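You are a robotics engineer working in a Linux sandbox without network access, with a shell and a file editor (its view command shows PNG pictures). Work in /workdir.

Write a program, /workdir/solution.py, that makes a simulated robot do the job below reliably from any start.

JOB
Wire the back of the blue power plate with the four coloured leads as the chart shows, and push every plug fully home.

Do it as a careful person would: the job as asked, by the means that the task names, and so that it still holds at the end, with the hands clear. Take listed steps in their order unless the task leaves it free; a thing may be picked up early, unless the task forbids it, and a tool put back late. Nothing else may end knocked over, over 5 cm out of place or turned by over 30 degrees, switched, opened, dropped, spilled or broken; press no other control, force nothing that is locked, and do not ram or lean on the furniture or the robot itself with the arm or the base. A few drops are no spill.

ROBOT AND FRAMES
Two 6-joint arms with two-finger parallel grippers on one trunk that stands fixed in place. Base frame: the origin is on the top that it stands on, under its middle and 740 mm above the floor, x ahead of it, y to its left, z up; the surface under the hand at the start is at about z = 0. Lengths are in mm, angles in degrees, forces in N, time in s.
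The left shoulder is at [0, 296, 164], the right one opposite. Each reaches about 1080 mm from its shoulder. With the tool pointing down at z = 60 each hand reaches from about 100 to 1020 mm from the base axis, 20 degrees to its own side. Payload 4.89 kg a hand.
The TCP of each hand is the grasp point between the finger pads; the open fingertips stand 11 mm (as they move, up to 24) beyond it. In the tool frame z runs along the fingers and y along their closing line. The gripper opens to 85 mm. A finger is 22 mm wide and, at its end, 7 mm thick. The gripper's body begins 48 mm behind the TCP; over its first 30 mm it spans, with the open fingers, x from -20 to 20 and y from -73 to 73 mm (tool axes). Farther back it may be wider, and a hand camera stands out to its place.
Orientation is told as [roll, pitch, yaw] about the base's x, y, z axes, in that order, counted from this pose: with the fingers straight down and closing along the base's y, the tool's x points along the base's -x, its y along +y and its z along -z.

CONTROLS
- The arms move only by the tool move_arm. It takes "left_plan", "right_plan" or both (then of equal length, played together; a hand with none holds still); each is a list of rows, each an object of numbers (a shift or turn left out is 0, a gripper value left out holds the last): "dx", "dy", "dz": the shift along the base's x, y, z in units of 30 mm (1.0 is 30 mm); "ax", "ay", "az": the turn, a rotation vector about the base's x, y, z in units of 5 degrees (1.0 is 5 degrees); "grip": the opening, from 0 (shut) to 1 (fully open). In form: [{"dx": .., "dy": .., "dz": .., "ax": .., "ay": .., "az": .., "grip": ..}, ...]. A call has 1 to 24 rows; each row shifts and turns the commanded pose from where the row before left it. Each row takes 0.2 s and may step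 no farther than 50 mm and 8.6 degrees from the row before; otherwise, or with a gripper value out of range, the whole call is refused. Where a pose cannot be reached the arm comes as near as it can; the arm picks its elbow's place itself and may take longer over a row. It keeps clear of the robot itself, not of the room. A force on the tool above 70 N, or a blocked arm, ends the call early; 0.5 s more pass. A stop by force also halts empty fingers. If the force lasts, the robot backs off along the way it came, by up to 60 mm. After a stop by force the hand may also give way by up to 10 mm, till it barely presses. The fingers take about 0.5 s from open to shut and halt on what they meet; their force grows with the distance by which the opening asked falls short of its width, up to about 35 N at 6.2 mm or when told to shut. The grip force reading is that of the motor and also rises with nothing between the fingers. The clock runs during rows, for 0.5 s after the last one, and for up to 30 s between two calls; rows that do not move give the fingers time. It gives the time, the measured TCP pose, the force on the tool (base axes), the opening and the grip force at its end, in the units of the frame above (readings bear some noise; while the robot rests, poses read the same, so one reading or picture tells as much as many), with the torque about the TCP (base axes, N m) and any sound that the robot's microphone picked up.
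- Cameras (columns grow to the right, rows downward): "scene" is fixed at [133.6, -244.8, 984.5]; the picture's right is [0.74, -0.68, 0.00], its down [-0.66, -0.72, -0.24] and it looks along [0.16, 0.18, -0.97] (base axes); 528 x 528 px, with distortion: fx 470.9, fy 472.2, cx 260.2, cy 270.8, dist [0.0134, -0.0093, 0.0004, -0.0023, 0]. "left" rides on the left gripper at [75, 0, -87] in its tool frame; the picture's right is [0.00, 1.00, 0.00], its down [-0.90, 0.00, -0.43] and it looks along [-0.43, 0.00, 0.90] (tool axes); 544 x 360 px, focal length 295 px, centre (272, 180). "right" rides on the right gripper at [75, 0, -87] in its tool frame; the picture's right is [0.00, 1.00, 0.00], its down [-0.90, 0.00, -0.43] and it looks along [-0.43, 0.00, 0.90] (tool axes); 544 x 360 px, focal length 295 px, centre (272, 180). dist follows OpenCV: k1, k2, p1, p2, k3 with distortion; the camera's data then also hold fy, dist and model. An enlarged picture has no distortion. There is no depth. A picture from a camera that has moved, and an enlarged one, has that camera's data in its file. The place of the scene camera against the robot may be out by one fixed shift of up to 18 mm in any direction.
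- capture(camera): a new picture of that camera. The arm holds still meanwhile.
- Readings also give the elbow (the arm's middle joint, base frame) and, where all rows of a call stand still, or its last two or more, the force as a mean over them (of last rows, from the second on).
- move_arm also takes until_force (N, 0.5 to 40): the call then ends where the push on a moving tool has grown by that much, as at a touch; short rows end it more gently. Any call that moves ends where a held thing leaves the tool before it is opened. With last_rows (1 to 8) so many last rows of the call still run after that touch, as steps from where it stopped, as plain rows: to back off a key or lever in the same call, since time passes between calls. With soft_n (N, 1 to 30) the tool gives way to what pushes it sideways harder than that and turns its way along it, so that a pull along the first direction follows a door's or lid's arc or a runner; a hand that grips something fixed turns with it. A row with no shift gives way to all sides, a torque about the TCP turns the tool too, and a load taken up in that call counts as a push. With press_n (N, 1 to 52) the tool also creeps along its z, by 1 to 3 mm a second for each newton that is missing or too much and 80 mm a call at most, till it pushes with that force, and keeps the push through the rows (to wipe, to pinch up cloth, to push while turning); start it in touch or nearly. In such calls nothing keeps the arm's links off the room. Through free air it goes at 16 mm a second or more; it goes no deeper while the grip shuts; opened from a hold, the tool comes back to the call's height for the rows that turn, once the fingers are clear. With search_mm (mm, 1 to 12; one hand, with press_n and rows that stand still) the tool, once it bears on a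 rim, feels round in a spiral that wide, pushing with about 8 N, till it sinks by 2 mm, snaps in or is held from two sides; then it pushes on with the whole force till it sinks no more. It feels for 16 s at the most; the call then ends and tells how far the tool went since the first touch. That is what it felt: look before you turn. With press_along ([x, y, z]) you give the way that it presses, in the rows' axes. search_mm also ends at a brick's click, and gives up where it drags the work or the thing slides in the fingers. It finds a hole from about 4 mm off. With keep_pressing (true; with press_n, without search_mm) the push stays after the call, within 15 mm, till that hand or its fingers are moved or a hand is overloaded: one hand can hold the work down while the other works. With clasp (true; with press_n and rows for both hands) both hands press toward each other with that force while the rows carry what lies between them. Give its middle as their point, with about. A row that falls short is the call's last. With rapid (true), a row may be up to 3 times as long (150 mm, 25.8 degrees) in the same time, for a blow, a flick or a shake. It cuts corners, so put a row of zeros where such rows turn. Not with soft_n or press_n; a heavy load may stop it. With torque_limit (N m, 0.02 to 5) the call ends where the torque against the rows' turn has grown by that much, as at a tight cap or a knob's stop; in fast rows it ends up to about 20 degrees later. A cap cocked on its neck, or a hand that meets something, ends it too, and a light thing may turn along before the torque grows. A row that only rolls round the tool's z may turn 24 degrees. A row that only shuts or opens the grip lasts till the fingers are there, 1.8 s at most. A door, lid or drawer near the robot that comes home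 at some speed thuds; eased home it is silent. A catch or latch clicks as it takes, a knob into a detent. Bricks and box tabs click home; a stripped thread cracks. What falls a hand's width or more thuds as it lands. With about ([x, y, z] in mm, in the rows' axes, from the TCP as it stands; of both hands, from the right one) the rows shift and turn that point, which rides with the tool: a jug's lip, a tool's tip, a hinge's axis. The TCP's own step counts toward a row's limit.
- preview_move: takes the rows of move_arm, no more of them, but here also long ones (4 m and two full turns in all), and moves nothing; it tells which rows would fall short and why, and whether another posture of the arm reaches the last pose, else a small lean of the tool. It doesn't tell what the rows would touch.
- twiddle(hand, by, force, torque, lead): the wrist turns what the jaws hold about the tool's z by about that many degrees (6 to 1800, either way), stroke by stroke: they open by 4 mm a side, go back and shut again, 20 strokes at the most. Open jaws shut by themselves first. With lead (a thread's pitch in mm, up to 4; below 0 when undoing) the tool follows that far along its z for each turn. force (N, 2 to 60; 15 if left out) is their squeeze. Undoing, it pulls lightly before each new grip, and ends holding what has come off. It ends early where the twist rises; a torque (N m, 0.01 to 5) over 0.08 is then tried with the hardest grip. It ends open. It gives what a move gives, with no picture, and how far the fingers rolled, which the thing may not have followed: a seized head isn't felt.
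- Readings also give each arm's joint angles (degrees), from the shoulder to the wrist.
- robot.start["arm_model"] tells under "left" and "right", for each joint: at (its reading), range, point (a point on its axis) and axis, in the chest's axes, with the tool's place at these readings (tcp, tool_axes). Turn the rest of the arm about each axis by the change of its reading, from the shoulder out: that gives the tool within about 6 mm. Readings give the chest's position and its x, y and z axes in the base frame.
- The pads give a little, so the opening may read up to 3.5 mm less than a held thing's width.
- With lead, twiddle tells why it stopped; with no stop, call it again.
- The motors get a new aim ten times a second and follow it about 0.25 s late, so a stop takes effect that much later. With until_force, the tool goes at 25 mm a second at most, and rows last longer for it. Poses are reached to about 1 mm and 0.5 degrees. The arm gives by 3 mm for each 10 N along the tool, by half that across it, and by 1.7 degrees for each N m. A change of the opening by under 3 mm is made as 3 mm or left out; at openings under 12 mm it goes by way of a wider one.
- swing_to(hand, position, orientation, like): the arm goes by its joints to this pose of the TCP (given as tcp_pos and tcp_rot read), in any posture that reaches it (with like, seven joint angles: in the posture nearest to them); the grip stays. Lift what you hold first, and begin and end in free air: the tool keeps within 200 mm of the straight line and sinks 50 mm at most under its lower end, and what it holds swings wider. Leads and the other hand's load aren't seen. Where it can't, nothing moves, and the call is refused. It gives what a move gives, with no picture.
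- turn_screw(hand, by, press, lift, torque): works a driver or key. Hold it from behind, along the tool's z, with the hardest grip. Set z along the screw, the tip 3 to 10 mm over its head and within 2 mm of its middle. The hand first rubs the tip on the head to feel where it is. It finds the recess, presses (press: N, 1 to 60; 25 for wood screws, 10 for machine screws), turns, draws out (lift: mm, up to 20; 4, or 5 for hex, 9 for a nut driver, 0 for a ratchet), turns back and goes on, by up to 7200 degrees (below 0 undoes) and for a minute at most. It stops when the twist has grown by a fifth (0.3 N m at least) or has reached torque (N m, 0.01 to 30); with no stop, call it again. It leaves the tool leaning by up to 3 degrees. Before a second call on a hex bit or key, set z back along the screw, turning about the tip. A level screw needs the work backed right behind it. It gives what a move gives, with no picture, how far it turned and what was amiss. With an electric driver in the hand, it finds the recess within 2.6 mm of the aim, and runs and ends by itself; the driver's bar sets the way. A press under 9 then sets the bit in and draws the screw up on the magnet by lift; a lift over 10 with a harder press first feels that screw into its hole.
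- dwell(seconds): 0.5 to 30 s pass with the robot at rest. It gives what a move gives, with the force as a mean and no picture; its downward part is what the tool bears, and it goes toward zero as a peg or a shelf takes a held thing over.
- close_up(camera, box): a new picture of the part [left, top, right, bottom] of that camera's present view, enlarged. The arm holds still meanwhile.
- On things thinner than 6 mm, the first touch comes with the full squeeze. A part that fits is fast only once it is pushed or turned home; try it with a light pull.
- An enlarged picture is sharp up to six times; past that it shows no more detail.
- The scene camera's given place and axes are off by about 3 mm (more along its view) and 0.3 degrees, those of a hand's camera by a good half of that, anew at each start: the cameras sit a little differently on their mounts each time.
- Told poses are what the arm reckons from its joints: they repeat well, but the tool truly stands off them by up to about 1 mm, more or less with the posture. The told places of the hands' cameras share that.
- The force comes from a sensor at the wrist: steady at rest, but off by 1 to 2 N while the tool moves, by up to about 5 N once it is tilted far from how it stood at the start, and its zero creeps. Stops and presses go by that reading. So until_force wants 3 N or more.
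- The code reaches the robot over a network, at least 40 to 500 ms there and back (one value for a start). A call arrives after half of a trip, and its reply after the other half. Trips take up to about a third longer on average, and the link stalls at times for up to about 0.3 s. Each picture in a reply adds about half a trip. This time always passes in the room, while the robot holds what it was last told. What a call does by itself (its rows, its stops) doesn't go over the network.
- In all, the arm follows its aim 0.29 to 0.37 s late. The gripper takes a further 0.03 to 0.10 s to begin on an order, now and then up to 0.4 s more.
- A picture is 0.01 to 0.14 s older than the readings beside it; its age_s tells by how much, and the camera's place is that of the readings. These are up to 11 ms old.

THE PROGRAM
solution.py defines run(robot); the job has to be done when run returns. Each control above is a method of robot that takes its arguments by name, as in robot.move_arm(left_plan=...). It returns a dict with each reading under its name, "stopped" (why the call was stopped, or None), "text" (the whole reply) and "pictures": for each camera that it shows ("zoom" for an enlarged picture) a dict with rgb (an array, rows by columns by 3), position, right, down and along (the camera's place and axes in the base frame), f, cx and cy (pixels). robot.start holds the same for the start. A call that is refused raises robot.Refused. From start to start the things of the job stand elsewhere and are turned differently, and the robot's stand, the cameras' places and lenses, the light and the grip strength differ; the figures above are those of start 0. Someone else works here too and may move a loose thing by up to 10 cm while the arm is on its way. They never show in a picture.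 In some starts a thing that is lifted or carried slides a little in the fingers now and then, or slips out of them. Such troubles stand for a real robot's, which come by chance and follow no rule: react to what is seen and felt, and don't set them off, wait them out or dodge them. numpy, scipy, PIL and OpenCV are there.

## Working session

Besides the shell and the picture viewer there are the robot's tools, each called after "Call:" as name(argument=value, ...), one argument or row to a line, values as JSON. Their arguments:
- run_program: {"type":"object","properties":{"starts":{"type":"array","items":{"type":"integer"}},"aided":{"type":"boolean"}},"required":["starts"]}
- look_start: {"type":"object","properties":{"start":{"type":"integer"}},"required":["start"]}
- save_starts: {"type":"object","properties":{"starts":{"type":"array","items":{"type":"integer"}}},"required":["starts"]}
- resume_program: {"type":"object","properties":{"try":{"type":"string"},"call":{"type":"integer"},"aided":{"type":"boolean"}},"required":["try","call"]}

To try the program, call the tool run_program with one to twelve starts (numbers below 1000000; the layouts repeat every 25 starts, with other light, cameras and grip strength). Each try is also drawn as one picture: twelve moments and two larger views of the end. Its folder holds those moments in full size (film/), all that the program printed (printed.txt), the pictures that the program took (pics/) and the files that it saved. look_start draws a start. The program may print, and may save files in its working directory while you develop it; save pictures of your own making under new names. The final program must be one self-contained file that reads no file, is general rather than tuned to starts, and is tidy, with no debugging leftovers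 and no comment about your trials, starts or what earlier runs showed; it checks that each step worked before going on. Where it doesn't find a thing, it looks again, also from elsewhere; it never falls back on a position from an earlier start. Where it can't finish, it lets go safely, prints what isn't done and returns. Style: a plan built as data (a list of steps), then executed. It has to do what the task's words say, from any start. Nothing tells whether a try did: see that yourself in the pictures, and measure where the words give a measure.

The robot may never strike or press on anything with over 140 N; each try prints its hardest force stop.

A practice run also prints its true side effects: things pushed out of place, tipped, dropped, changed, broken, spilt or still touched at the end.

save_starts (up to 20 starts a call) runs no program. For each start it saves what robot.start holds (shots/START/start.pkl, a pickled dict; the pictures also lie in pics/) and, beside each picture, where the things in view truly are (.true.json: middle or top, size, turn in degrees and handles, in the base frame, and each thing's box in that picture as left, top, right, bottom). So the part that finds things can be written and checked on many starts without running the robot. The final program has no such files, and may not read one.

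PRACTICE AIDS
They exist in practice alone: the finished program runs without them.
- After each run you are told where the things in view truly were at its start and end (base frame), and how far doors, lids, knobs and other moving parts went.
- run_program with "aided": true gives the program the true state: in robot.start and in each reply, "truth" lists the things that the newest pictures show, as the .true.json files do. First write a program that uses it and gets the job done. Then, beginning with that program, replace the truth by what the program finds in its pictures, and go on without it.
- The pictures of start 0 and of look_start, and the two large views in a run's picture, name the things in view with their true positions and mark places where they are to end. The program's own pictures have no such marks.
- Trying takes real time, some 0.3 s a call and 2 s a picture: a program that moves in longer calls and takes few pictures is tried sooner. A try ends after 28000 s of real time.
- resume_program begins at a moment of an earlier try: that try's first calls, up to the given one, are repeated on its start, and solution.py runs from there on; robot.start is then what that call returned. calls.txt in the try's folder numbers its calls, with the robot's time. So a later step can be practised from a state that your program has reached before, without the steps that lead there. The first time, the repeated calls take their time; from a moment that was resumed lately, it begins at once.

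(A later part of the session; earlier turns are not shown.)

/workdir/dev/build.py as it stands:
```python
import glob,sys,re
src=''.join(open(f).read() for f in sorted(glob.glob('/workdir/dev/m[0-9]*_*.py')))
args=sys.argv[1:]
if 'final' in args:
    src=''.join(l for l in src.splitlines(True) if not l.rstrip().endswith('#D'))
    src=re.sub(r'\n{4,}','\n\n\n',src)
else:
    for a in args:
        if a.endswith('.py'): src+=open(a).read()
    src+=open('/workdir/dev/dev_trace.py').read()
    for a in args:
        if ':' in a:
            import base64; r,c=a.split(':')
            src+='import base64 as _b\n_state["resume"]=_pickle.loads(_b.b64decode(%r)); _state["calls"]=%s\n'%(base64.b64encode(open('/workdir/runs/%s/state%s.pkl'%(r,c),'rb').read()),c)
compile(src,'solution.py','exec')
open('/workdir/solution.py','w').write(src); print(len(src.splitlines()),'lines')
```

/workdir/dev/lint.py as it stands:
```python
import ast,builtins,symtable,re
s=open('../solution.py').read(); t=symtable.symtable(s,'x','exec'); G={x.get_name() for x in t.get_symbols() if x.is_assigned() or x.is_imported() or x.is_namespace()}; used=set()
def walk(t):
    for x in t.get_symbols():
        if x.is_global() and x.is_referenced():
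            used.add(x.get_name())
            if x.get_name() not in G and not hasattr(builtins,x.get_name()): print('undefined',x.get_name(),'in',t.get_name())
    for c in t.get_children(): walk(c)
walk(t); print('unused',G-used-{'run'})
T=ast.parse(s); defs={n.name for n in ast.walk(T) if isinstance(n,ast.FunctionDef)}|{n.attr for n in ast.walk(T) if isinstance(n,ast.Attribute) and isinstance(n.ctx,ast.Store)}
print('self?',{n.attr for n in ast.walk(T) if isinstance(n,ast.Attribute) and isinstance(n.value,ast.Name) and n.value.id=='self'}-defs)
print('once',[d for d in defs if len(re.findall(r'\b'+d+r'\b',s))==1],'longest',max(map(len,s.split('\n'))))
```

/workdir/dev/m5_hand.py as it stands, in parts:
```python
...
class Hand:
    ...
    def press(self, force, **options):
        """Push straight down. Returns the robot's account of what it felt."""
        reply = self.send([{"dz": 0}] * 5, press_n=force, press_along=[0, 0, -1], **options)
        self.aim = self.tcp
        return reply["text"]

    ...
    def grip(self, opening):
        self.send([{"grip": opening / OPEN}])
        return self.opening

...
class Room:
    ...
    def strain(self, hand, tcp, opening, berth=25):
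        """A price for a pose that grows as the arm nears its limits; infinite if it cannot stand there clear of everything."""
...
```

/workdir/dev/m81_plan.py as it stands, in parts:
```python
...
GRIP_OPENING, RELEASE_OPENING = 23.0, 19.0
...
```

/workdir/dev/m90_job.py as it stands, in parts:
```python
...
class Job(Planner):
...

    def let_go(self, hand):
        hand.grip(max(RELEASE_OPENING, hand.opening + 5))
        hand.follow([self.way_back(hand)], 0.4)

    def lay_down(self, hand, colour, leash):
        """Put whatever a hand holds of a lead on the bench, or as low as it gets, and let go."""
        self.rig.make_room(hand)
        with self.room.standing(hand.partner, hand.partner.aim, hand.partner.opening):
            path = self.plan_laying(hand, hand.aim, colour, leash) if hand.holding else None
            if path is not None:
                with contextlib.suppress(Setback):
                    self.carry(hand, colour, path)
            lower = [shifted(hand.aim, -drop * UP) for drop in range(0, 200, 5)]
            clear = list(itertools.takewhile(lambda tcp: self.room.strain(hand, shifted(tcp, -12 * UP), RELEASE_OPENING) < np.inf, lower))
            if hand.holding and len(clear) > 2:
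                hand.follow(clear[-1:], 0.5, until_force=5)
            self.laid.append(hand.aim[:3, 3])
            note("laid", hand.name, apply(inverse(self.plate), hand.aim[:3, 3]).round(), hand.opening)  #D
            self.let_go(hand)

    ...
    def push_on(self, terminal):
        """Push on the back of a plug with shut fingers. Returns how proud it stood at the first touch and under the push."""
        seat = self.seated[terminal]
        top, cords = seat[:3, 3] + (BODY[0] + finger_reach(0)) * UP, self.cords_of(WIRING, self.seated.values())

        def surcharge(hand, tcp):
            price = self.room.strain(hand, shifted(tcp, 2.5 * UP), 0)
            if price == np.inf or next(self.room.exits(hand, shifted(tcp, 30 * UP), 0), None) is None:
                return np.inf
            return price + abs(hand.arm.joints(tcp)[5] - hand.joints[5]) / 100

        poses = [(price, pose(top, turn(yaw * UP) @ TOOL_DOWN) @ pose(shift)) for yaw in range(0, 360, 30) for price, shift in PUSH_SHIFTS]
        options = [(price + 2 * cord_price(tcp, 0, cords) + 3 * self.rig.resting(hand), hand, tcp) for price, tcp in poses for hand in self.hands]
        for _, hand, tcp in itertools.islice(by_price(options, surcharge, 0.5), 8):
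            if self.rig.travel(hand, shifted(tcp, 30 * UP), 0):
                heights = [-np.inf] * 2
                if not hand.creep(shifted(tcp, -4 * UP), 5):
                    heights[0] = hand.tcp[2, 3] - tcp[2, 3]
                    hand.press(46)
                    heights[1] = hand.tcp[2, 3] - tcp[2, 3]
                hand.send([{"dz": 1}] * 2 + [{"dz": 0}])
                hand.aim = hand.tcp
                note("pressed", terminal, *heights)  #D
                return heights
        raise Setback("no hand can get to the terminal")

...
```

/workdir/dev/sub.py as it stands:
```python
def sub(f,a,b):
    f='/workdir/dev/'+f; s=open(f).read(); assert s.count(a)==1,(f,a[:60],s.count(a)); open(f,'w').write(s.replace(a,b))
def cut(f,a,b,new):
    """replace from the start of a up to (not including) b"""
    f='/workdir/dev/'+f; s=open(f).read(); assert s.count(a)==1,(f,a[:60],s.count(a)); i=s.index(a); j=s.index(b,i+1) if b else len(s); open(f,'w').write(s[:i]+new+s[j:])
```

```bash
cd /workdir/dev; grep -h -B2 "passed its limit" ../runs/02[1-6]*/log.txt | cut -c1-190 | head -24; cat > e.py <<'E'
from sub import *
f='m90_job.py'
sub(f,'''    def let_go(self, hand):
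        hand.grip(max(RELEASE_OPENING, hand.opening + 5))''','''    def let_go(self, hand, opening=RELEASE_OPENING):
        hand.grip(max(opening, hand.opening + 5))''')
sub(f,'''hand.aim[:3, 3]).round(), hand.opening)  #D
            self.let_go(hand)''','''hand.aim[:3, 3]).round(), hand.opening)  #D
            self.let_go(hand, next((wide for wide in (44, 34) if self.room.strain(hand, hand.aim, wide) < np.inf), RELEASE_OPENING))''')
sub(f,'''                    hand.press(46)
''','''                    for force in (18, 46) if heights[0] > 1.2 else (46,):
                        hand.press(force)
''')
E
python3 e.py; python3 build.py; python3 lint.py
```

```text
1984.8 c1001 w2634    mv r 4  [334.8, 89.3, 121.1] [0.1, -0.1, 30.1] F [1.5, 0.9, -0.2] [-0.14, 0.21, 0.01] o 0.0
1987.1 c1002 w2637    mv r 5 {'until_force': 5} [334.3, 90.3, 96.4] [0.2, -0.1, 30.2] F [1.0, 1.3, 0.8] [-0.04, 0.07, 0.01] o 0.0 stopped in row 4 (right hand): the force on the tool changed
1988.8 c1003 w2641    mv r 5 {'press_n': 50, 'press_along': [0, 0, -1]} [334.5, 90.2, 91.7] [0.1, 0.0, 30.2] F [1.5, 0.8, 0.8] [-0.09, 0.19, -0.01] o 0.0 heard: snap stopped in row 4 (right 
--
1970.0 c1167 w2655    mv r 9  [280.9, -113.7, 121.6] [-0.2, 0.0, -60.0] F [-0.8, -0.3, 0.9] [0.05, -0.1, 0.01] o 0.0
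1972.3 c1168 w2659    mv r 5 {'until_force': 5} [280.4, -114.6, 94.1] [0.1, 0.2, -59.9] F [-0.2, 0.3, 3.1] [-0.02, -0.02, 0.0] o 0.0 stopped in row 5 (right hand): the force on the tool chan
1974.4 c1169 w2666    mv r 5 {'press_n': 50, 'press_along': [0, 0, -1]} [283.4, -112.4, 93.4] [0.7, -0.6, -60.1] F [-0.4, -0.1, 3.2] [0.12, -0.08, 0.0] o 0.0 stopped in row 5 (right hand): t
--
1884.7 c1090 w2976    mv l 5 {'until_force': 5} [362.7, 6.0, 94.2] [0.1, -0.1, 0.0] F [0.7, 0.0, 2.0] [-0.08, 0.03, 0.02] o 0.0 stopped in row 5 (left hand): the force on the tool changed by
1886.5 c1091 w2980    mv l 5 {'press_n': 46, 'press_along': [0, 0, -1]} [363.0, 5.0, 92.0] [0.0, -0.2, 0.0] F [-6.9, 4.5, 41.2] [0.13, 0.15, 0.04] o 0.0
1887.5 c1092 w2983    mv l 3  [363.7, 4.6, 92.8] [-0.1, -0.1, 0.0] F [-0.4, 0.4, 2.3] [0.06, -0.04, 0.02] o 0.0 stopped in row 2 (left hand): the force on the tool passed its limit at 70 N (
2471 lines
unused {'size'}
self? {'CORNER', 'SCALE', 'CELL'}
once ['__getattr__'] longest 280
```

Call:
run_program(
  starts=[200,201,204,208,209,213,214,215,218,219,222,223],
)

```text
start 200: the program ran to its end; ended at 1523 s after 929 calls; force stops 0; side effects: none; picture: runs/031_start200/film.png
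truly, at the start (base frame, mm): red lead middle [398.0, 97.0, 21.0]; red plug middle [449.0, 59.0, 6.0], turned 16.0 degrees; red plug middle [392.0, 153.0, 6.0], turned 3.0 degrees; green lead middle [390.0, -192.0, 19.0]; green plug middle [269.0, -142.0, 6.0], turned 120.0 degrees; green plug middle [498.0, -106.0, 6.0], turned -138.0 degrees; yellow lead middle [283.0, -207.0, 5.0]; yellow plug middle [317.0, -323.0, 6.0], turned 31.0 degrees; yellow plug middle [219.0, -138.0, 6.0], turned 122.0 degrees; black lead middle [469.0, -302.0, 3.0]; black plug middle [484.0, -167.0, 6.0], turned 1.0 degrees; black plug middle [429.0, -432.0, 7.0], turned 162.0 degrees; wiring chart middle [651.0, -77.0, 133.0], turned -85.0 degrees; clamped power plate middle [371.0, -103.0, 25.0], turned -87.0 degrees; light bulb middle [444.0, 284.0, 41.0], turned -84.0 degrees
truly, at the end (base frame, mm): red lead middle [427.0, -66.0, 36.0]; red plug middle [400.0, -14.0, 54.0], turned -121.0 degrees; red plug middle [390.0, -90.0, 54.0], turned -72.0 degrees; green lead middle [458.0, -83.0, 44.0]; green plug middle [395.0, -174.0, 54.0], turned -72.0 degrees; green plug middle [367.0, -16.0, 54.0], turned -118.0 degrees; yellow lead middle [319.0, -134.0, 37.0]; yellow plug middle [352.0, -92.0, 54.0], turned 79.0 degrees; yellow plug middle [358.0, -160.0, 54.0], turned 94.0 degrees; black lead middle [351.0, -121.0, 71.0]; black plug middle [334.0, -17.0, 54.0], turned 79.0 degrees; black plug middle [361.0, -193.0, 54.0], turned -162.0 degrees

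start 201: the program ran to its end; ended at 1667 s after 940 calls; force stops 0; side effects: none; picture: runs/031_start201/film.png
truly, at the start (base frame, mm): red lead middle [448.0, 136.0, 3.0]; red plug middle [458.0, 278.0, 6.0], turned 88.0 degrees; red plug middle [493.0, 23.0, 6.0], turned -30.0 degrees; green lead middle [390.0, 128.0, 31.0]; green plug middle [426.0, 193.0, 7.0], turned 139.0 degrees; green plug middle [440.0, 57.0, 6.0], turned -99.0 degrees; yellow lead middle [415.0, -275.0, 16.0]; yellow plug middle [389.0, -323.0, 6.0], turned -89.0 degrees; yellow plug middle [510.0, -285.0, 6.0], turned -39.0 degrees; black lead middle [410.0, -155.0, 12.0]; black plug middle [384.0, -282.0, 6.0], turned -58.0 degrees; black plug middle [512.0, -25.0, 6.0], turned -166.0 degrees; wiring chart middle [631.0, 49.0, 133.0], turned -81.0 degrees; light bulb middle [404.0, 393.0, 41.0], turned -80.0 degrees; cable bush middle [384.0, 481.0, 11.0], turned -80.0 degrees
truly, at the end (base frame, mm): red lead middle [409.0, 91.0, 33.0]; red plug middle [366.0, 18.0, 54.0], turned -96.0 degrees; red plug middle [367.0, 95.0, 54.0], turned -66.0 degrees; green lead middle [412.0, 34.0, 53.0]; green plug middle [380.0, -65.0, 54.0], turned -94.0 degrees; green plug middle [335.0, 90.0, 54.0], turned -34.0 degrees; yellow lead middle [293.0, -46.0, 34.0]; yellow plug middle [342.0, -55.0, 54.0], turned 89.0 degrees; yellow plug middle [329.0, 11.0, 54.0], turned 159.0 degrees; black lead middle [283.0, 18.0, 57.0]; black plug middle [302.0, 84.0, 54.0], turned 97.0 degrees; black plug middle [348.0, -86.0, 54.0], turned 61.0 degrees; light bulb middle [404.0, 393.0, 41.0], turned -80.0 degrees

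start 204: the program ran to its end; ended at 1770 s after 1044 calls; force stops 0; side effects: none; picture: runs/031_start204/film.png
truly, at the start (base frame, mm): red lead middle [483.0, 107.0, 3.0]; red plug middle [506.0, 237.0, 6.0], turned 173.0 degrees; red plug middle [496.0, 1.0, 6.0], turned -87.0 degrees; green lead middle [247.0, 125.0, 9.0]; green plug middle [194.0, 21.0, 6.0], turned -82.0 degrees; green plug middle [261.0, 65.0, 6.0], turned 41.0 degrees; yellow lead middle [308.0, -279.0, 14.0]; yellow plug middle [297.0, -230.0, 6.0], turned 31.0 degrees; yellow plug middle [342.0, -247.0, 6.0], turned -10.0 degrees; black lead middle [250.0, -251.0, 8.0]; black plug middle [279.0, -209.0, 8.0], turned 157.0 degrees; black plug middle [245.0, -139.0, 6.0], turned -111.0 degrees; wiring chart middle [658.0, -33.0, 133.0], turned -82.0 degrees; light bulb middle [450.0, 306.0, 41.0], turned -84.0 degrees; clamped power plate middle [390.0, -91.0, 25.0], turned -85.0 degrees; shade ring middle [354.0, 260.0, 8.0], turned -84.0 degrees
truly, at the end (base frame, mm): red lead middle [424.0, -38.0, 49.0]; red plug middle [408.0, -78.0, 54.0], turned -71.0 degrees; red plug middle [415.0, -1.0, 54.0], turned -101.0 degrees; green lead middle [469.0, -89.0, 27.0]; green plug middle [383.0, -4.0, 54.0], turned -130.0 degrees; green plug middle [415.0, -161.0, 54.0], turned -70.0 degrees; yellow lead middle [340.0, -126.0, 48.0]; yellow plug middle [378.0, -149.0, 54.0], turned 110.0 degrees; yellow plug middle [370.0, -81.0, 54.0], turned 96.0 degrees; black lead middle [320.0, -122.0, 33.0]; black plug middle [350.0, -8.0, 54.0], turned 168.0 degrees; black plug middle [381.0, -181.0, 54.0], turned 136.0 degrees; fuse board leaflet middle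 [578.0, 687.0, 133.0], turned -84.0 degrees

start 208: the program ran to its end; ended at 1581 s after 958 calls; force stops 0; side effects: none; picture: runs/031_start208/film.png
truly, at the start (base frame, mm): red lead middle [494.0, -11.0, 8.0]; red plug middle [484.0, -128.0, 7.0], turned 88.0 degrees; red plug middle [458.0, 3.0, 8.0], turned 26.0 degrees; green lead middle [250.0, -22.0, 20.0]; green plug middle [225.0, -21.0, 7.0], turned -179.0 degrees; green plug middle [170.0, -57.0, 6.0], turned -53.0 degrees; yellow lead middle [331.0, -274.0, 31.0]; yellow plug middle [410.0, -258.0, 7.0], turned -46.0 degrees; yellow plug middle [250.0, -274.0, 7.0], turned -166.0 degrees; black lead middle [350.0, -332.0, 8.0]; black plug middle [354.0, -362.0, 6.0], turned -70.0 degrees; black plug middle [288.0, -374.0, 6.0], turned -157.0 degrees; light bulb middle [493.0, 263.0, 41.0], turned -97.0 degrees; wiring chart middle [621.0, -116.0, 133.0], turned -98.0 degrees; lamp holder middle [409.0, 319.0, 24.0], turned -97.0 degrees; cable bush middle [499.0, 353.0, 11.0], turned -97.0 degrees
truly, at the end (base frame, mm): red lead middle [398.0, -70.0, 31.0]; red plug middle [374.0, -11.0, 54.0], turned -84.0 degrees; red plug middle [351.0, -85.0, 54.0], turned -80.0 degrees; green lead middle [405.0, -84.0, 40.0]; green plug middle [342.0, -8.0, 54.0], turned -141.0 degrees; green plug middle [341.0, -168.0, 54.0], turned -82.0 degrees; yellow lead middle [272.0, -99.0, 57.0]; yellow plug middle [313.0, -81.0, 54.0], turned 78.0 degrees; yellow plug middle [307.0, -148.0, 54.0], turned 69.0 degrees; black lead middle [280.0, -108.0, 56.0]; black plug middle [304.0, -181.0, 54.0], turned 146.0 degrees; black plug middle [308.0, -4.0, 54.0], turned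 88.0 degrees

start 209: the program ran to its end; ended at 2136 s after 1303 calls; force stops 0; side effects: none; picture: runs/031_start209/film.png
truly, at the start (base frame, mm): red lead middle [381.0, 93.0, 22.0]; red plug middle [317.0, 35.0, 6.0], turned 5.0 degrees; red plug middle [449.0, 163.0, 6.0], turned 21.0 degrees; green lead middle [244.0, 104.0, 3.0]; green plug middle [250.0, 195.0, 6.0], turned 3.0 degrees; green plug middle [171.0, 28.0, 6.0], turned -32.0 degrees; yellow lead middle [298.0, -363.0, 29.0]; yellow plug middle [325.0, -383.0, 6.0], turned -68.0 degrees; yellow plug middle [215.0, -389.0, 6.0], turned 4.0 degrees; black lead middle [207.0, -96.0, 4.0]; black plug middle [192.0, -44.0, 6.0], turned 110.0 degrees; black plug middle [170.0, -68.0, 6.0], turned 24.0 degrees; wiring chart middle [610.0, -78.0, 133.0], turned -100.0 degrees; light bulb middle [490.0, 266.0, 41.0], turned -98.0 degrees; clamped power plate middle [366.0, -108.0, 25.0], turned -106.0 degrees; shade ring middle [386.0, 245.0, 8.0], turned -98.0 degrees
truly, at the end (base frame, mm): red lead middle [418.0, -116.0, 45.0]; red plug middle [388.0, -102.0, 54.0], turned -92.0 degrees; red plug middle [422.0, -34.0, 54.0], turned -176.0 degrees; green lead middle [426.0, -93.0, 51.0]; green plug middle [391.0, -25.0, 54.0], turned -151.0 degrees; green plug middle [365.0, -182.0, 54.0], turned -91.0 degrees; yellow lead middle [307.0, -119.0, 85.0]; yellow plug middle [335.0, -157.0, 54.0], turned 74.0 degrees; yellow plug middle [352.0, -91.0, 54.0], turned 58.0 degrees; black lead middle [303.0, -86.0, 56.0]; black plug middle [359.0, -15.0, 54.0], turned 88.0 degrees; black plug middle [327.0, -188.0, 54.0], turned 34.0 degrees; cable bush middle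 [506.0, 415.0, 11.0], turned -98.0 degrees

start 213: the program ran to its end; ended at 1965 s after 981 calls; force stops 1, the hardest at 73 N; side effects: none; picture: runs/031_start213/film.png
truly, at the start (base frame, mm): red lead middle [450.0, -38.0, 3.0]; red plug middle [464.0, 62.0, 6.0], turned -4.0 degrees; red plug middle [466.0, -129.0, 7.0], turned -166.0 degrees; green lead middle [244.0, 124.0, 13.0]; green plug middle [167.0, 43.0, 6.0], turned -163.0 degrees; green plug middle [160.0, 173.0, 6.0], turned 18.0 degrees; yellow lead middle [363.0, -284.0, 11.0]; yellow plug middle [321.0, -389.0, 6.0], turned 115.0 degrees; yellow plug middle [428.0, -197.0, 6.0], turned 65.0 degrees; black lead middle [293.0, -216.0, 11.0]; black plug middle [201.0, -181.0, 6.0], turned -119.0 degrees; black plug middle [398.0, -131.0, 7.0], turned 3.0 degrees; wiring chart middle [612.0, -125.0, 133.0], turned -99.0 degrees; light bulb middle [496.0, 232.0, 41.0], turned -99.0 degrees; clamped power plate middle [316.0, -118.0, 25.0], turned -99.0 degrees; shade ring middle [392.0, 214.0, 8.0], turned -99.0 degrees
truly, at the end (base frame, mm): red lead middle [372.0, -80.0, 47.0]; red plug middle [364.0, -36.0, 54.0], turned -85.0 degrees; red plug middle [337.0, -110.0, 54.0], turned -142.0 degrees; green lead middle [390.0, -106.0, 42.0]; green plug middle [324.0, -192.0, 54.0], turned -99.0 degrees; green plug middle [332.0, -31.0, 54.0], turned -69.0 degrees; yellow lead middle [243.0, -129.0, 33.0]; yellow plug middle [291.0, -170.0, 54.0], turned 66.0 degrees; yellow plug middle [300.0, -103.0, 54.0], turned 80.0 degrees; black lead middle [289.0, -147.0, 62.0]; black plug middle [286.0, -201.0, 54.0], turned 35.0 degrees; black plug middle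 [299.0, -26.0, 54.0], turned 98.0 degrees; fuse board leaflet middle [723.0, 565.0, 133.0], turned -99.0 degrees; cable bush middle [516.0, 381.0, 11.0], turned -99.0 degrees

start 214: the program ran to its end; ended at 1684 s after 1031 calls; force stops 0; side effects: none; picture: runs/031_start214/film.png
truly, at the start (base frame, mm): red lead middle [240.0, 170.0, 10.0]; red plug middle [314.0, 192.0, 6.0], turned -160.0 degrees; red plug middle [306.0, 149.0, 6.0], turned 169.0 degrees; green lead middle [433.0, 106.0, 10.0]; green plug middle [377.0, 190.0, 6.0], turned 8.0 degrees; green plug middle [427.0, 22.0, 6.0], turned 36.0 degrees; yellow lead middle [251.0, -407.0, 26.0]; yellow plug middle [348.0, -420.0, 6.0], turned -164.0 degrees; yellow plug middle [273.0, -405.0, 7.0], turned 167.0 degrees; black lead middle [469.0, -151.0, 22.0]; black plug middle [427.0, -236.0, 6.0], turned 25.0 degrees; black plug middle [397.0, -145.0, 6.0], turned 108.0 degrees; wiring chart middle [604.0, -140.0, 133.0], turned -99.0 degrees; clamped power plate middle [314.0, -103.0, 25.0], turned -99.0 degrees; light bulb middle [491.0, 249.0, 41.0], turned -99.0 degrees; shade ring middle [387.0, 230.0, 8.0], turned -99.0 degrees
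truly, at the end (base frame, mm): red lead middle [317.0, -94.0, 63.0]; red plug middle [360.0, -22.0, 54.0], turned 171.0 degrees; red plug middle [335.0, -94.0, 54.0], turned -114.0 degrees; green lead middle [311.0, -94.0, 66.0]; green plug middle [328.0, -15.0, 54.0], turned 36.0 degrees; green plug middle [322.0, -177.0, 54.0], turned -114.0 degrees; yellow lead middle [246.0, -84.0, 36.0]; yellow plug middle [289.0, -156.0, 54.0], turned 71.0 degrees; yellow plug middle [298.0, -88.0, 54.0], turned 78.0 degrees; black lead middle [240.0, -74.0, 24.0]; black plug middle [285.0, -187.0, 54.0], turned 38.0 degrees; black plug middle [296.0, -11.0, 54.0], turned 67.0 degrees

start 215: the program ran to its end; ended at 2163 s after 1193 calls; force stops 0; side effects: none; picture: runs/031_start215/film.png
truly, at the start (base frame, mm): red lead middle [346.0, 165.0, 14.0]; red plug middle [300.0, 142.0, 6.0], turned 103.0 degrees; red plug middle [303.0, 102.0, 6.0], turned 43.0 degrees; green lead middle [463.0, 106.0, 11.0]; green plug middle [460.0, 60.0, 6.0], turned -161.0 degrees; green plug middle [361.0, 136.0, 6.0], turned 76.0 degrees; yellow lead middle [261.0, -349.0, 15.0]; yellow plug middle [270.0, -295.0, 6.0], turned -152.0 degrees; yellow plug middle [291.0, -442.0, 6.0], turned -94.0 degrees; black lead middle [321.0, -384.0, 16.0]; black plug middle [268.0, -362.0, 6.0], turned -95.0 degrees; black plug middle [287.0, -495.0, 6.0], turned -62.0 degrees; wiring chart middle [654.0, -157.0, 133.0], turned -88.0 degrees; clamped power plate middle [358.0, -152.0, 25.0], turned -89.0 degrees; shade ring middle [369.0, 189.0, 8.0], turned -89.0 degrees
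truly, at the end (base frame, mm): red lead middle [429.0, -105.0, 29.0]; red plug middle [377.0, -139.0, 54.0], turned -74.0 degrees; red plug middle [389.0, -64.0, 54.0], turned -116.0 degrees; green lead middle [418.0, -145.0, 40.0]; green plug middle [379.0, -224.0, 54.0], turned -103.0 degrees; green plug middle [356.0, -63.0, 54.0], turned -43.0 degrees; yellow lead middle [297.0, -160.0, 49.0]; yellow plug middle [339.0, -140.0, 54.0], turned 78.0 degrees; yellow plug middle [342.0, -208.0, 54.0], turned 68.0 degrees; black lead middle [287.0, -158.0, 25.0]; black plug middle [343.0, -240.0, 54.0], turned 47.0 degrees; black plug middle [323.0, -65.0, 54.0], turned 80.0 degrees

start 218: the program ran to its end; ended at 1501 s after 861 calls; force stops 0; side effects: none; picture: runs/031_start218/film.png
truly, at the start (base frame, mm): red lead middle [199.0, 46.0, 4.0]; red plug middle [210.0, 178.0, 6.0], turned 52.0 degrees; red plug middle [194.0, -81.0, 6.0], turned 13.0 degrees; green lead middle [350.0, -2.0, 12.0]; green plug middle [218.0, -17.0, 7.0], turned 121.0 degrees; green plug middle [420.0, -116.0, 6.0], turned 89.0 degrees; yellow lead middle [306.0, -261.0, 21.0]; yellow plug middle [416.0, -229.0, 7.0], turned -35.0 degrees; yellow plug middle [267.0, -284.0, 6.0], turned 147.0 degrees; black lead middle [468.0, -400.0, 18.0]; black plug middle [428.0, -282.0, 7.0], turned -70.0 degrees; black plug middle [452.0, -425.0, 7.0], turned 81.0 degrees; wiring chart middle [610.0, -179.0, 133.0], turned -92.0 degrees; light bulb middle [472.0, 237.0, 41.0], turned -94.0 degrees; clamped power plate middle [324.0, -128.0, 25.0], turned -94.0 degrees; shade ring middle [369.0, 209.0, 8.0], turned -94.0 degrees
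truly, at the end (base frame, mm): red lead middle [410.0, -64.0, 29.0]; red plug middle [344.0, -118.0, 54.0], turned -80.0 degrees; red plug middle [364.0, -43.0, 54.0], turned -80.0 degrees; green lead middle [400.0, -106.0, 38.0]; green plug middle [331.0, -40.0, 54.0], turned -50.0 degrees; green plug middle [338.0, -202.0, 54.0], turned -123.0 degrees; yellow lead middle [300.0, -156.0, 58.0]; yellow plug middle [306.0, -115.0, 54.0], turned 89.0 degrees; yellow plug middle [303.0, -183.0, 54.0], turned 88.0 degrees; black lead middle [255.0, -149.0, 61.0]; black plug middle [298.0, -38.0, 54.0], turned 91.0 degrees; black plug middle [301.0, -216.0, 54.0], turned 131.0 degrees; cable bush middle [478.0, 387.0, 11.0], turned -94.0 degrees

start 219: the program ran to its end; ended at 1736 s after 878 calls; force stops 0; side effects: none; picture: runs/031_start219/film.png
truly, at the start (base frame, mm): red lead middle [241.0, 171.0, 14.0]; red plug middle [266.0, 255.0, 6.0], turned -131.0 degrees; red plug middle [270.0, 214.0, 6.0], turned 178.0 degrees; green lead middle [453.0, 181.0, 4.0]; green plug middle [389.0, 194.0, 7.0], turned 112.0 degrees; green plug middle [460.0, 220.0, 8.0], turned 112.0 degrees; yellow lead middle [267.0, -151.0, 27.0]; yellow plug middle [245.0, -187.0, 6.0], turned 129.0 degrees; yellow plug middle [250.0, -225.0, 6.0], turned 157.0 degrees; black lead middle [453.0, -278.0, 10.0]; black plug middle [535.0, -336.0, 6.0], turned 20.0 degrees; black plug middle [522.0, -276.0, 6.0], turned 132.0 degrees; wiring chart middle [613.0, 33.0, 133.0], turned -86.0 degrees; light bulb middle [422.0, 349.0, 41.0], turned -86.0 degrees; shade ring middle [325.0, 307.0, 8.0], turned -86.0 degrees; cable bush middle [411.0,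 438.0, 11.0], turned -86.0 degrees
truly, at the end (base frame, mm): red lead middle [364.0, 29.0, 47.0]; red plug middle [350.0, 61.0, 54.0], turned -69.0 degrees; red plug middle [347.0, -17.0, 54.0], turned -97.0 degrees; green lead middle [367.0, -10.0, 40.0]; green plug middle [316.0, 56.0, 54.0], turned 68.0 degrees; green plug middle [358.0, -100.0, 54.0], turned -96.0 degrees; yellow lead middle [272.0, -60.0, 31.0]; yellow plug middle [309.0, -22.0, 54.0], turned 85.0 degrees; yellow plug middle [320.0, -89.0, 54.0], turned 83.0 degrees; black lead middle [240.0, -27.0, 23.0]; black plug middle [325.0, -120.0, 54.0], turned 54.0 degrees; black plug middle [284.0, 52.0, 54.0], turned 84.0 degrees; light bulb middle [422.0, 349.0, 41.0], turned -86.0 degrees

start 222: the program ran to its end; ended at 1575 s after 942 calls; force stops 1, the hardest at 70 N; side effects: none; picture: runs/031_start222/film.png
truly, at the start (base frame, mm): red lead middle [299.0, 127.0, 12.0]; red plug middle [228.0, 10.0, 7.0], turned -176.0 degrees; red plug middle [377.0, 219.0, 6.0], turned 27.0 degrees; green lead middle [350.0, 80.0, 10.0]; green plug middle [422.0, -13.0, 6.0], turned -97.0 degrees; green plug middle [212.0, 93.0, 6.0], turned -51.0 degrees; yellow lead middle [297.0, -321.0, 21.0]; yellow plug middle [368.0, -364.0, 6.0], turned -34.0 degrees; yellow plug middle [336.0, -354.0, 6.0], turned -50.0 degrees; black lead middle [277.0, -168.0, 17.0]; black plug middle [179.0, -115.0, 6.0], turned -141.0 degrees; black plug middle [399.0, -168.0, 6.0], turned -90.0 degrees; wiring chart middle [596.0, -105.0, 133.0], turned -93.0 degrees; light bulb middle [448.0, 299.0, 41.0], turned -94.0 degrees; shade ring middle [346.0, 270.0, 8.0], turned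 -94.0 degrees; cable bush middle [449.0, 389.0, 11.0], turned -94.0 degrees
truly, at the end (base frame, mm): red lead middle [339.0, -19.0, 66.0]; red plug middle [325.0, -57.0, 54.0], turned -109.0 degrees; red plug middle [342.0, 17.0, 54.0], turned 161.0 degrees; green lead middle [337.0, -30.0, 53.0]; green plug middle [319.0, -140.0, 54.0], turned -79.0 degrees; green plug middle [310.0, 21.0, 54.0], turned 42.0 degrees; yellow lead middle [237.0, -75.0, 30.0]; yellow plug middle [284.0, -122.0, 54.0], turned 63.0 degrees; yellow plug middle [287.0, -54.0, 54.0], turned 73.0 degrees; black lead middle [246.0, -58.0, 46.0]; black plug middle [278.0, 23.0, 54.0], turned 69.0 degrees; black plug middle [283.0, -153.0, 54.0], turned 11.0 degrees; fuse board leaflet middle [640.0, 653.0, 133.0], turned -94.0 degrees; cable bush middle [453.0, 449.0, 11.0], turned -94.0 degrees

start 223: the program ran to its end; ended at 2322 s after 1306 calls; force stops 0; side effects: none; picture: runs/031_start223/film.png
truly, at the start (base frame, mm): red lead middle [157.0, -11.0, 13.0]; red plug middle [131.0, -127.0, 10.0], turned -175.0 degrees; red plug middle [205.0, 102.0, 6.0], turned 92.0 degrees; green lead middle [159.0, -109.0, 4.0]; green plug middle [160.0, 31.0, 6.0], turned 49.0 degrees; green plug middle [215.0, -119.0, 6.0], turned -71.0 degrees; yellow lead middle [448.0, -338.0, 7.0]; yellow plug middle [441.0, -377.0, 7.0], turned -176.0 degrees; yellow plug middle [475.0, -260.0, 6.0], turned 54.0 degrees; black lead middle [323.0, -150.0, 33.0]; black plug middle [237.0, -217.0, 6.0], turned 102.0 degrees; black plug middle [455.0, -139.0, 6.0], turned 23.0 degrees; clamped power plate middle [347.0, -118.0, 25.0], turned -85.0 degrees; wiring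 chart middle [638.0, -107.0, 133.0], turned -86.0 degrees; shade ring middle [335.0, 222.0, 8.0], turned -85.0 degrees; light bulb middle [431.0, 266.0, 41.0], turned -85.0 degrees
truly, at the end (base frame, mm): red lead middle [428.0, -54.0, 36.0]; red plug middle [372.0, -27.0, 54.0], turned -72.0 degrees; red plug middle [365.0, -104.0, 54.0], turned -71.0 degrees; green lead middle [366.0, -95.0, 56.0]; green plug middle [373.0, -189.0, 54.0], turned -113.0 degrees; green plug middle [338.0, -31.0, 54.0], turned 111.0 degrees; yellow lead middle [305.0, -162.0, 38.0]; yellow plug middle [336.0, -175.0, 54.0], turned 81.0 degrees; yellow plug middle [328.0, -109.0, 54.0], turned 169.0 degrees; black lead middle [291.0, -150.0, 35.0]; black plug middle [306.0, -33.0, 54.0], turned 80.0 degrees; black plug middle [339.0, -207.0, 54.0], turned 69.0 degrees
```

```bash
cd /workdir/dev; for s in 200 201 204 208 209 213 214 215 218 219 222 223; do python3 lg.py 031_start$s -q | cut -c1-520; done; grep -h -B3 -A1 "passed its limit" ../runs/031*/log.txt | cut -c1-210; cat ../runs/031*/printed.txt; grep -h "thud\|leant" ../runs/031*/log.txt | cut -c1-260
```

```text
031_start200 c411 RED1: ex102:0.78(-152,88,6) ex105:0.74(-259,35,6) {L p0.1 [-152 88] PIN22 t10 m2.5 [-100 55] s0} o4.1 bp109:0.85[1,3,0,-3,-1,-1] P(-40,130) !c475 MISSED True 13.3 bp110:0.84[2,2,0,-1,0,-2] P(-40,130) !c487 MISSED True 13.3 bp111:0.84[2,2,0,-2,0,-2] held111:0.80[3,2,-2,-1,9,-1] P(-40,130) s45 inletL60 ins(-1,0,-1)S pr-0.1 
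c721 GREEN2: ex168:0.78(66,165,8) {L p3.5 [66 165] cord-3 t1 o28 LAY} o18.5(dz1) !c768 laid left [40. 115. 40.] 18.5 
c869 LOOK THE PLATE OVER:  pr-0.3(+2.5) !seen196:0.71,z-0.6  pr-0.1  pr-0.0  pr-0.1  pr-0.0  pr-0.1 
031_start201 c517 RED2: ex125:0.85(-96,163,5) {R p6.4 [-96 163] PIN22 t15 o14 m2.2 [-100 110] s0} o4.0 s0 inletL105 U131/3:b0.22 !c592 sweep 50 0 1 U135/3:b0.44 !c607 sweep 50 0 1 U139/3:b0.34 !c622 sweep 50 0 1 U143/3:b0.38 !c637 sweep 50 0 -1 ins(1,0,0)S pr0.2  pr0.2  pr0.3 
c671 GREEN1: ex159:0.88(-38,104,5) ex162:0.82(-172,104,6) {L p0.0 [-172 104] PIN22 t0 m2.7 [0 110] s0} o4.0 P(-120,130) <c731 rce': 6 23.2  4 : changed> !c731 MISSED False 23.2 P(-120,130) <c742 rce': 6 23.2  4 : changed> !c742 MISSED False 23.2 bp168:0.51[0,0,0,-1,0,-1] held168:0.73[6,2,-6,-52,-25,-17] P(-120,130) s15 socketE75 ins(-1,0,1)S pr-0.1(+1.4) 
031_start204 c52 YELLOW1: ex24:0.76(124,-104,7) ex27:0.80(155,-60,6) P(60,-215) {R p6.5 [124 -105] cord32 t18 LAY} o1.7 P(60,-215) !c106 laid right [-40. -170. 40.] 1.7 
c197 YELLOW2: ex61:0.85(4,-163,8) {R p2.5 [4 -163] PIN22 t30 o14 m5.5 [-50 -110] s0} o4.1 s0 socketL-105 NRr !c271 laid left [20. 115. 40.] 11.9 !c273 the other hand is in the way 
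c550 RED1: ex138:0.84(-80,118,5) ex141:0.79(-311,143,5) {R p3.7 [-81 118] PIN22 t4 m3.1 [-100 55] s0} <c601 rce': 7 22.1  3 : changed> o0.0(dz3) !c604 the fingers did not close on the cord 
c604 RED1: ex154:0.81(-76,118,4) ex157:0.82(-305,141,5) {L p6.6 [-76 119] PIN-22 t3 m2.3 [-100 55] s0} <c657 rce': 7 22.4  3 : changed> o4.1(dz3) held161:0.81[-4,-2,-1,-6,-6,12] P(40,115) s0 inletL75 ins(2,-0,-0)S pr-0.3 
031_start208 c717 GREEN2: ex169:0.70(-124,143,9)~ {L p3.1 [-125 143] cord0 t7 o36 LAY} o21.2(dz6) !c763 laid left [-60. 130. 40.] 21.2 
c765 GREEN2: ex182:0.70(-57,134,10)~ {L p4.4 [-57 134] PIN22 t6 m7.9 [-50 110] s30} o4.0 <c814 rce': 9 0.0  2 : the held thing left the tool> !c814 laid left [-69. 152. 72.] 0.0 !c816 the lead slipped out of the fingers 
031_start209 c51 YELLOW1: ex24:0.84(305,-69,7) ex27:0.69(274,31,7) {R p1.5 [275 31] PIN23 t1 m2.9 [-150 0] s0} o4.0 <c105 rce': 9 4.0 the right upper arm leant on something, up to 9 N> P(-60,-125) <c112 rce': 6 23.1  4 : changed> !c112 MISSED False 23.1 P(-60,-125) <c123 rce': 6 23.7  4 : changed> !c123 MISSED False 23.7 P(-60,-125) <c134 rce': 6 22.8  4 : changed> !c134 MISSED False 22.8 P(-60,100) !c139 laid right [-200. 55. 40.] 4.0 !c141 the plug cannot be handed over 
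c141 YELLOW1: ex43:0.80(-97,79,9)~ ex46:0.56(-195,12,12)~ ex49:0.79(-194,13,11)~ {R p3.1 [-194 14] PIN-19 t23 m2.7 [-150 0] s-15} o4.0 held53:0.63[3,1,-2,4,4,155] P(20,100) !c217 laid right [180. 100. 40.] 4.0 !c219 the plug cannot be handed over 
c219 YELLOW1: ex65:0.80(94,88,8) ex68:0.71(209,113,12)~ {L p0.0 [95 89] PIN22 t4 m2.6 [-150 0] s0} o4.0 <c274 rce': 9 0.0  2 : the held thing left the tool> !c274 laid left [89. 112. 63.] 0.0 !c276 the lead slipped out of the fingers 
c371 YELLOW2: ex102:0.66(-97,-134,10)~ {L p4.9 [-97 -134] cord-6 t16 o28 LAY} o12.0 !c418 laid left [-80. -155. 40.] 12.0 
c517 BLACK1: ex135:0.74(-15,-189,5) ex138:0.79(19,-196,6) {L p1.9 [-16 -189] PIN24 t0 o14 m2.8 [-150 0] s0} o4.0 <c575 rce': 9 0.0  2 : the held thing left the tool> !c575 laid left [-6. -167. 59.] 0.0 !c577 the lead slipped out of the fingers 
c884 RED2: ex218:0.73(46,134,9)~ {R p6.7 [47 135] cord-41 t12 m4.9 [50 55] s-15} o2.0 held222:0.94[-9,2,-8,-34,-91,-32] held225:0.85[13,2,6,-5,84,24] <c954 rce': 9 2.0  21 : changed> !c957 laid right [-200. 55. 40.] 2.0 !c959 the lead is caught 
031_start213 c50 YELLOW1: ex24:0.81(268,45,6) ex27:0.81(56,127,6) {L p0.0 [57 128] PIN22 t4 m2.6 [-100 110] s0} <c103 rce': 7 21.6  3 : changed> o4.0 bp31:0.85[1,2,0,-2,-2,-1] P(40,-170) s0 switchOUT-90 ins(-0,-2,2)S pr-0.5 
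c330 BLACK2: ex86:0.86(92,-160,5) {L p2.2 [93 -160] PIN-22 t3 m7.5 [50 -110] s0} o4.0 held90:0.68[-1,5,-1,2,-7,-3] TW91 s0 socketN-135 U94/3:b0.54 !c412 unwind -45.0 <c413 rce': 9 12.0  18 : changed> !c414 laid right [60. -155. 40.] 12.0 !c416 the lead is caught 
c416 BLACK2: ex106:0.78(24,-141,5) {L p3.1 [25 -142] PIN22 t1 o14 m6.0 [50 -110] s0} <c460 rce': 7 13.6  3 : changed> o4.0 s0 socketN-135 ins(-1,1,2)S <c496 press_n 0.0  3 : passed its limit at 73 N (the readings are from after the stop)> pr2.1  pr-0.7  pr-0.5(+2.6) !seen115:0.72,z-0.1 
c608 RED2: ex148:0.85(-58,149,5) {R p1.1 [-58 150] PIN22 t2 m3.8 [-50 110] s0} o4.0 TW-107 s0 switchIN105 U154/3:r0.77 !c677 unwind -60.0 ins(0,-1,-1)S pr0.1(+1.9)  pr0.0  pr-0.0 
c912 LOOK THE PLATE OVER:  pr-0.1  pr-0.0  pr-0.1  pr0.1(+2.2) !seen208:0.74,z-0.5  pr-0.4  pr-0.1(+1.1) !seen211:0.81,z-0.1 
031_start214 c49 YELLOW1: ex24:0.83(310,5,7) ex27:0.87(312,83,6) {R p2.4 [310 5] PIN22 t15 o14 m3.5 [-100 110] s0} o4.1 <c103 rce': 9 0.0  3 : the held thing left the tool> !c103 laid right [290. 13. 107.] 0.0 !c105 the lead slipped out of the fingers 
c384 BLACK2: ex100:0.82(63,-179,5) {L p1.6 [63 -179] PIN22 t1 m7.1 [-100 -55] s0} <c428 rce': 7 21.8  3 : changed> o4.1 s0o12.6 socketN-135 ins(0,-1,1)S pr0.0  pr-0.3  pr-0.1 
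c473 RED1: ex118:0.90(-286,-44,5) ex121:0.88(-242,-47,6) {R p4.6 [-243 -48] cord30 t6 m3.3 [-150 55] s15} o1.5 held125:0.72[-8,3,3,-27,-103,-14] held128:0.73[-3,0,-4,16,68,4] held131:0.87[-4,0,3,-17,-96,-4] P(-40,130) !c560 laid right [120. 130. 40.] 1.5 !c562 the plug cannot be handed over 
c733 GREEN1: ex179:0.84(-136,96,5) ex182:0.83(-303,13,5) {R p0.9 [-137 96] PIN22 t1 o14 m3.7 [-100 110] s0} o4.1 <c788 rce': 9 0.0  3 : the held thing left the tool> !c788 laid right [-153. 82. 90.] 0.0 !c790 the lead slipped out of the fingers 
031_start215 c51 YELLOW1: ex24:0.84(292,-76,6) ex27:0.87(136,-94,6) P(-40,130) {R p6.3 [136 -94] cord-7 t19 o36 LAY} o28.1 P(-40,130) !c106 laid right [120. 130. 40.] 28.1 
c108 YELLOW1: ex40:0.71(115,127,10)~ ex43:0.71(-38,144,10)~ {R p2.0 [-39 144] PIN19 t23 m2.7 [-150 55] s15} o4.1 P(0,-170) s15 switchOUT-105 NRr P(20,130) !c188 laid left [-120. 130. 40.] 12.1 !c190 the other hand is in the way 
c283 YELLOW2: ex82:0.82(-39,-133,6) {L p0.0 [-40 -133] PIN22 t3 m5.4 [0 -110] s0} <c328 rce': 7 22.4  3 : changed> o4.1 s0 socketL-120 ins(-0,-0,1)S pr0.0  pr-0.4  pr-0.2 
c375 BLACK1: ex100:0.87(209,-100,6) ex103:0.88(344,-84,6) {R p6.1 [344 -84] PIN22 t15 o14 m3.7 [-150 55] s0} o0.0 !c429 the fingers did not close on the cord 
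c429 BLACK1: ex116:0.90(209,-100,5) ex119:0.88(341,-90,5) {R p5.9 [209 -101] PIN19 t14 m3.8 [-150 55] s0} o0.0 !c484 the fingers did not close on the cord 
c484 BLACK1: ex132:0.86(205,-103,6) ex135:0.88(341,-90,6) {R p6.2 [205 -104] cord27 t20 m3.4 [-150 55] s0} o1.5 held139:0.40[-4,20,-4,96,8,34] P(100,130) !c550 laid right [-120. 130. 40.] 2.0 !c552 the plug that is held out is not in sight 
c731 RED1: ex190:0.84(-294,-54,5) ex193:0.85(-259,-50,5) {L p5.4 [-259 -51] cord30 t15 o14 m2.8 [-150 55] s15} o1.5 held197:0.83[-9,4,6,-27,-75,-7] held200:0.62[0,-2,-9,97,37,45] P(40,130) !c812 MISSED True 14.8 held203:0.73[5,5,2,-81,-3,-55] P(20,130) PV NRr P(20,130) PV NRr P(20,130) s45 inletL60 ins(-1,0,0)S pr-0.3(+0.9) 
031_start218 
031_start219 c409 RED1: ex102:0.85(-290,-17,5) ex105:0.74(-251,-19,6) P(60,115) {L p4.9 [-251 -19] cord-7 t18 o36 LAY} o28.1(dz1) P(60,115) !c466 laid left [-100. 130. 40.] 28.1 
031_start222 c418 RED1: ex102:0.69(-76,-82,7) ex105:0.77(-285,51,5) P(-60,160) {L p6.0 [-286 51] cord26 t2 LAY} o2.0 P(-60,160) !c477 laid left [-220. 115. 40.] 2.0 
c479 RED1: ex118:0.69(-75,124,10)~ ex121:0.64(-222,150,6)~ ex124:0.75(-222,150,6)~ {R p0.0 [-222 150] PIN22 t1 m1.9 [-100 110] s0} o4.0 P(40,130) s0 inletL75 U130/3:r0.38 !c567 unwind -90.0 ins(-1,-1,0)S pr0.5(+2.2) 
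c590 RED2: ex146:0.72(19,84,6)~ {R p2.4 [20 85] PIN22 t15 o14 m4.5 [-0 110] s15} o4.0 TW143 s15 switchIN75 ins(1,1,1)S pr0.3  <c674 press_n 0.0  4 : passed its limit at 70 N (the readings are from after the stop)> pr0.2(+2.6) !seen155:0.79,z-0.6  pr0.4 
c872 LOOK THE PLATE OVER:  pr-0.1  pr-0.4(+2.3) !seen200:0.72,z-0.7  pr-0.3  pr-0.5  pr-0.1(+2.3) !seen203:0.74,z-0.5  pr-0.3 
031_start223 c251 BLACK1: ex67:0.76(89,-124,5) ex70:0.85(35,107,4) {L p0.6 [36 107] PIN24 t1 m1.7 [-100 110] s0} o3.8 <c309 rce': 9 3.8  17 : changed> <c312 ce': 11 0.0 heard: thud  12 : the held thing left the tool> !c312 tug 70 0 [-235. 150. 172.] [-284. 162. 206.] !c313 laid left [-215. 142. 160.] 0.0 !c315 the lead is caught 
c315 BLACK1: ex83:0.79(-130,181,7)~ ex86:none ex89:0.44(-21,-4,49)~ ex92:0.45(-20,-2,47)~ ex95:0.43(-81,40,34)~ ex98:0.46(-82,41,35)~ {L p9.4 [-131 182] cord32 t14 m2.5 [-100 110] s15} o1.9 <c408 rce': 9 1.9  7 : changed> <c410 ce': 11 1.9  5 : changed> !c410 tug 70 0 [-153. 135. 146.] [-277. 124. 270.] <c412 ce': 11 1.9  11 : changed> !c412 tug -70 0 [142. 144. 170.] [186. 149. 183.] <c414 ce': 11 1.9  9 : changed> !c414 tug 70 0 [-95. 128. 217.] [-277. 124. 270.] <c416 ce': 11 1.9  9 : changed> !c416 tug -70 0 [1
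c529 BLACK2: ex132:0.74(39,-235,8)~ {L p1.1 [39 -235] PIN22 t2 m6.8 [-100 -55] s15} o3.8 TW-123 s0 socketN-135 U138/3:b0.89 !c601 unwind -45.0 U142/3:b0.52 !c615 sweep 50 0 1 U146/3:b0.51 !c629 unwind 45.0 U150/3:b0.32 !c643 sweep 50 0 -1 U154/3:b0.38 !c656 sweep 50 -20 1 U158/3:b0.38 ins(-0,0,1)S pr-0.8  pr-0.5  pr-0.6(+0.9) !seen161:0.73,z-0.2 <c704 rce': 3 12.2  12 : changed> !c704 straightened -0.07 ins(1,-0,-2)S pr-0.7 !c726 the plug stood proud  pr-0.6 
c822 RED2: ex198:0.82(-49,158,5) {R p3.7 [-50 158] cord32 t4 m3.7 [-50 110] s15} o1.9 held202:0.73[-3,0,-3,11,-5,-2] !c881 MISSED True 18.2 held205:0.86[-1,1,0,-1,131,-9] !c897 laid right [-200. 115. 40.] 2.6 !c899 the plug cannot be handed over 
c1080 GREEN2: ex256:0.83(-96,181,5) {R p4.9 [-97 182] cord-26 t0 m6.1 [0 110] s15} o1.6 held260:0.79[-5,0,0,-7,-71,-2] held263:0.75[0,0,1,-3,-42,0] !c1150 laid right [220. 100. 40.] 1.6 !c1152 the plug cannot be handed over 
c1152 GREEN2: ex275:0.78(210,125,7)~ {L p1.0 [211 125] PIN22 t4 m6.8 [150 110] s0} o3.8 TW-105 s0 inletE-120 U281/3:g0.46 !c1224 unwind 45.0 ins(-1,-2,-0)S pr-0.8(+0.9)  pr-0.7  pr-0.8 
1020.3 c493 w1566    mv r 3  [285.6, -201.7, 121.1] [0.1, 0.1, 120.0] F [-0.1, -0.4, -0.2] [0.06, 0.0, -0.01] o 0.0
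1022.8 c494 w1570    mv r 5 {'until_force': 5} [286.9, -201.3, 94.0] [0.1, 0.1, 120.0] F [0.4, -0.1, 2.5] [0.0, 0.06, -0.03] o 0.0 stopped in row 5 (right hand): the force on the tool changed by as much as was 
1024.9 c495 w1575    mv r 5 {'press_n': 18, 'press_along': [0, 0, -1]} [287.3, -201.8, 92.8] [0.1, 0.3, 120.0] F [-2.3, -3.2, 16.9] [-0.16, 0.16, -0.01] o 0.0
1026.3 c496 w1579    mv r 5 {'press_n': 46, 'press_along': [0, 0, -1]} [288.2, -201.7, 93.8] [0.1, 0.3, 120.1] F [-1.2, -0.4, 3.4] [0.0, 0.03, -0.02] o 0.0 stopped in row 3 (right hand): the force on the tool p
1027.9 c497 w1582    mv r 3  [287.9, -202.1, 152.2] [0.1, 0.3, 120.1] F [0.0, -0.7, -0.9] [0.1, 0.01, -0.03] o 0.0
--
1172.8 c670 w1928 STEP push home the plug of inlet L
1174.8 c672 w1929    mv l 6  [342.8, 18.3, 120.8] [0.1, 0.2, -0.2] F [-0.3, -1.0, 1.4] [0.15, -0.06, -0.01] o 0.0
1176.9 c673 w1933    mv l 5 {'until_force': 5} [343.1, 17.8, 94.3] [0.0, -0.2, 0.1] F [-0.2, -0.6, 3.3] [0.07, -0.12, 0.0] o 0.0 stopped in row 5 (left hand): the force on the tool changed by as much as was ask
1178.4 c674 w1937    mv l 5 {'press_n': 18, 'press_along': [0, 0, -1]} [344.0, 16.9, 93.7] [0.0, -0.2, 0.1] F [-0.3, -1.0, 5.0] [0.19, -0.09, -0.02] o 0.0 stopped in row 4 (left hand): the force on the tool pas
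1180.1 c675 w1942    mv l 5 {'press_n': 46, 'press_along': [0, 0, -1]} [344.2, 16.5, 91.7] [-0.1, -0.3, 0.1] F [-5.6, 5.8, 44.1] [0.33, 0.18, -0.02] o 0.0
 145.2 c105 w235    mv r 24 {'until_force': 9} [367.4, -106.1, 324.9] [-0.1, 36.2, -18.0] F [1.2, 0.7, 0.0] [-0.11, -0.02, 0.08] o 4.0 the right upper arm leant on something, up to 9 N
 526.7 c312 w783    mv l 14 {'until_force': 11} [473.8, 130.0, 172.4] [0.4, -1.0, 110.4] F [-0.3, -0.3, -0.6] [0.04, -0.03, 0.0] o 0.0 heard: thud stopped in row 12 (left hand): the held thing left the tool; the commanded pose is now the measured one
```

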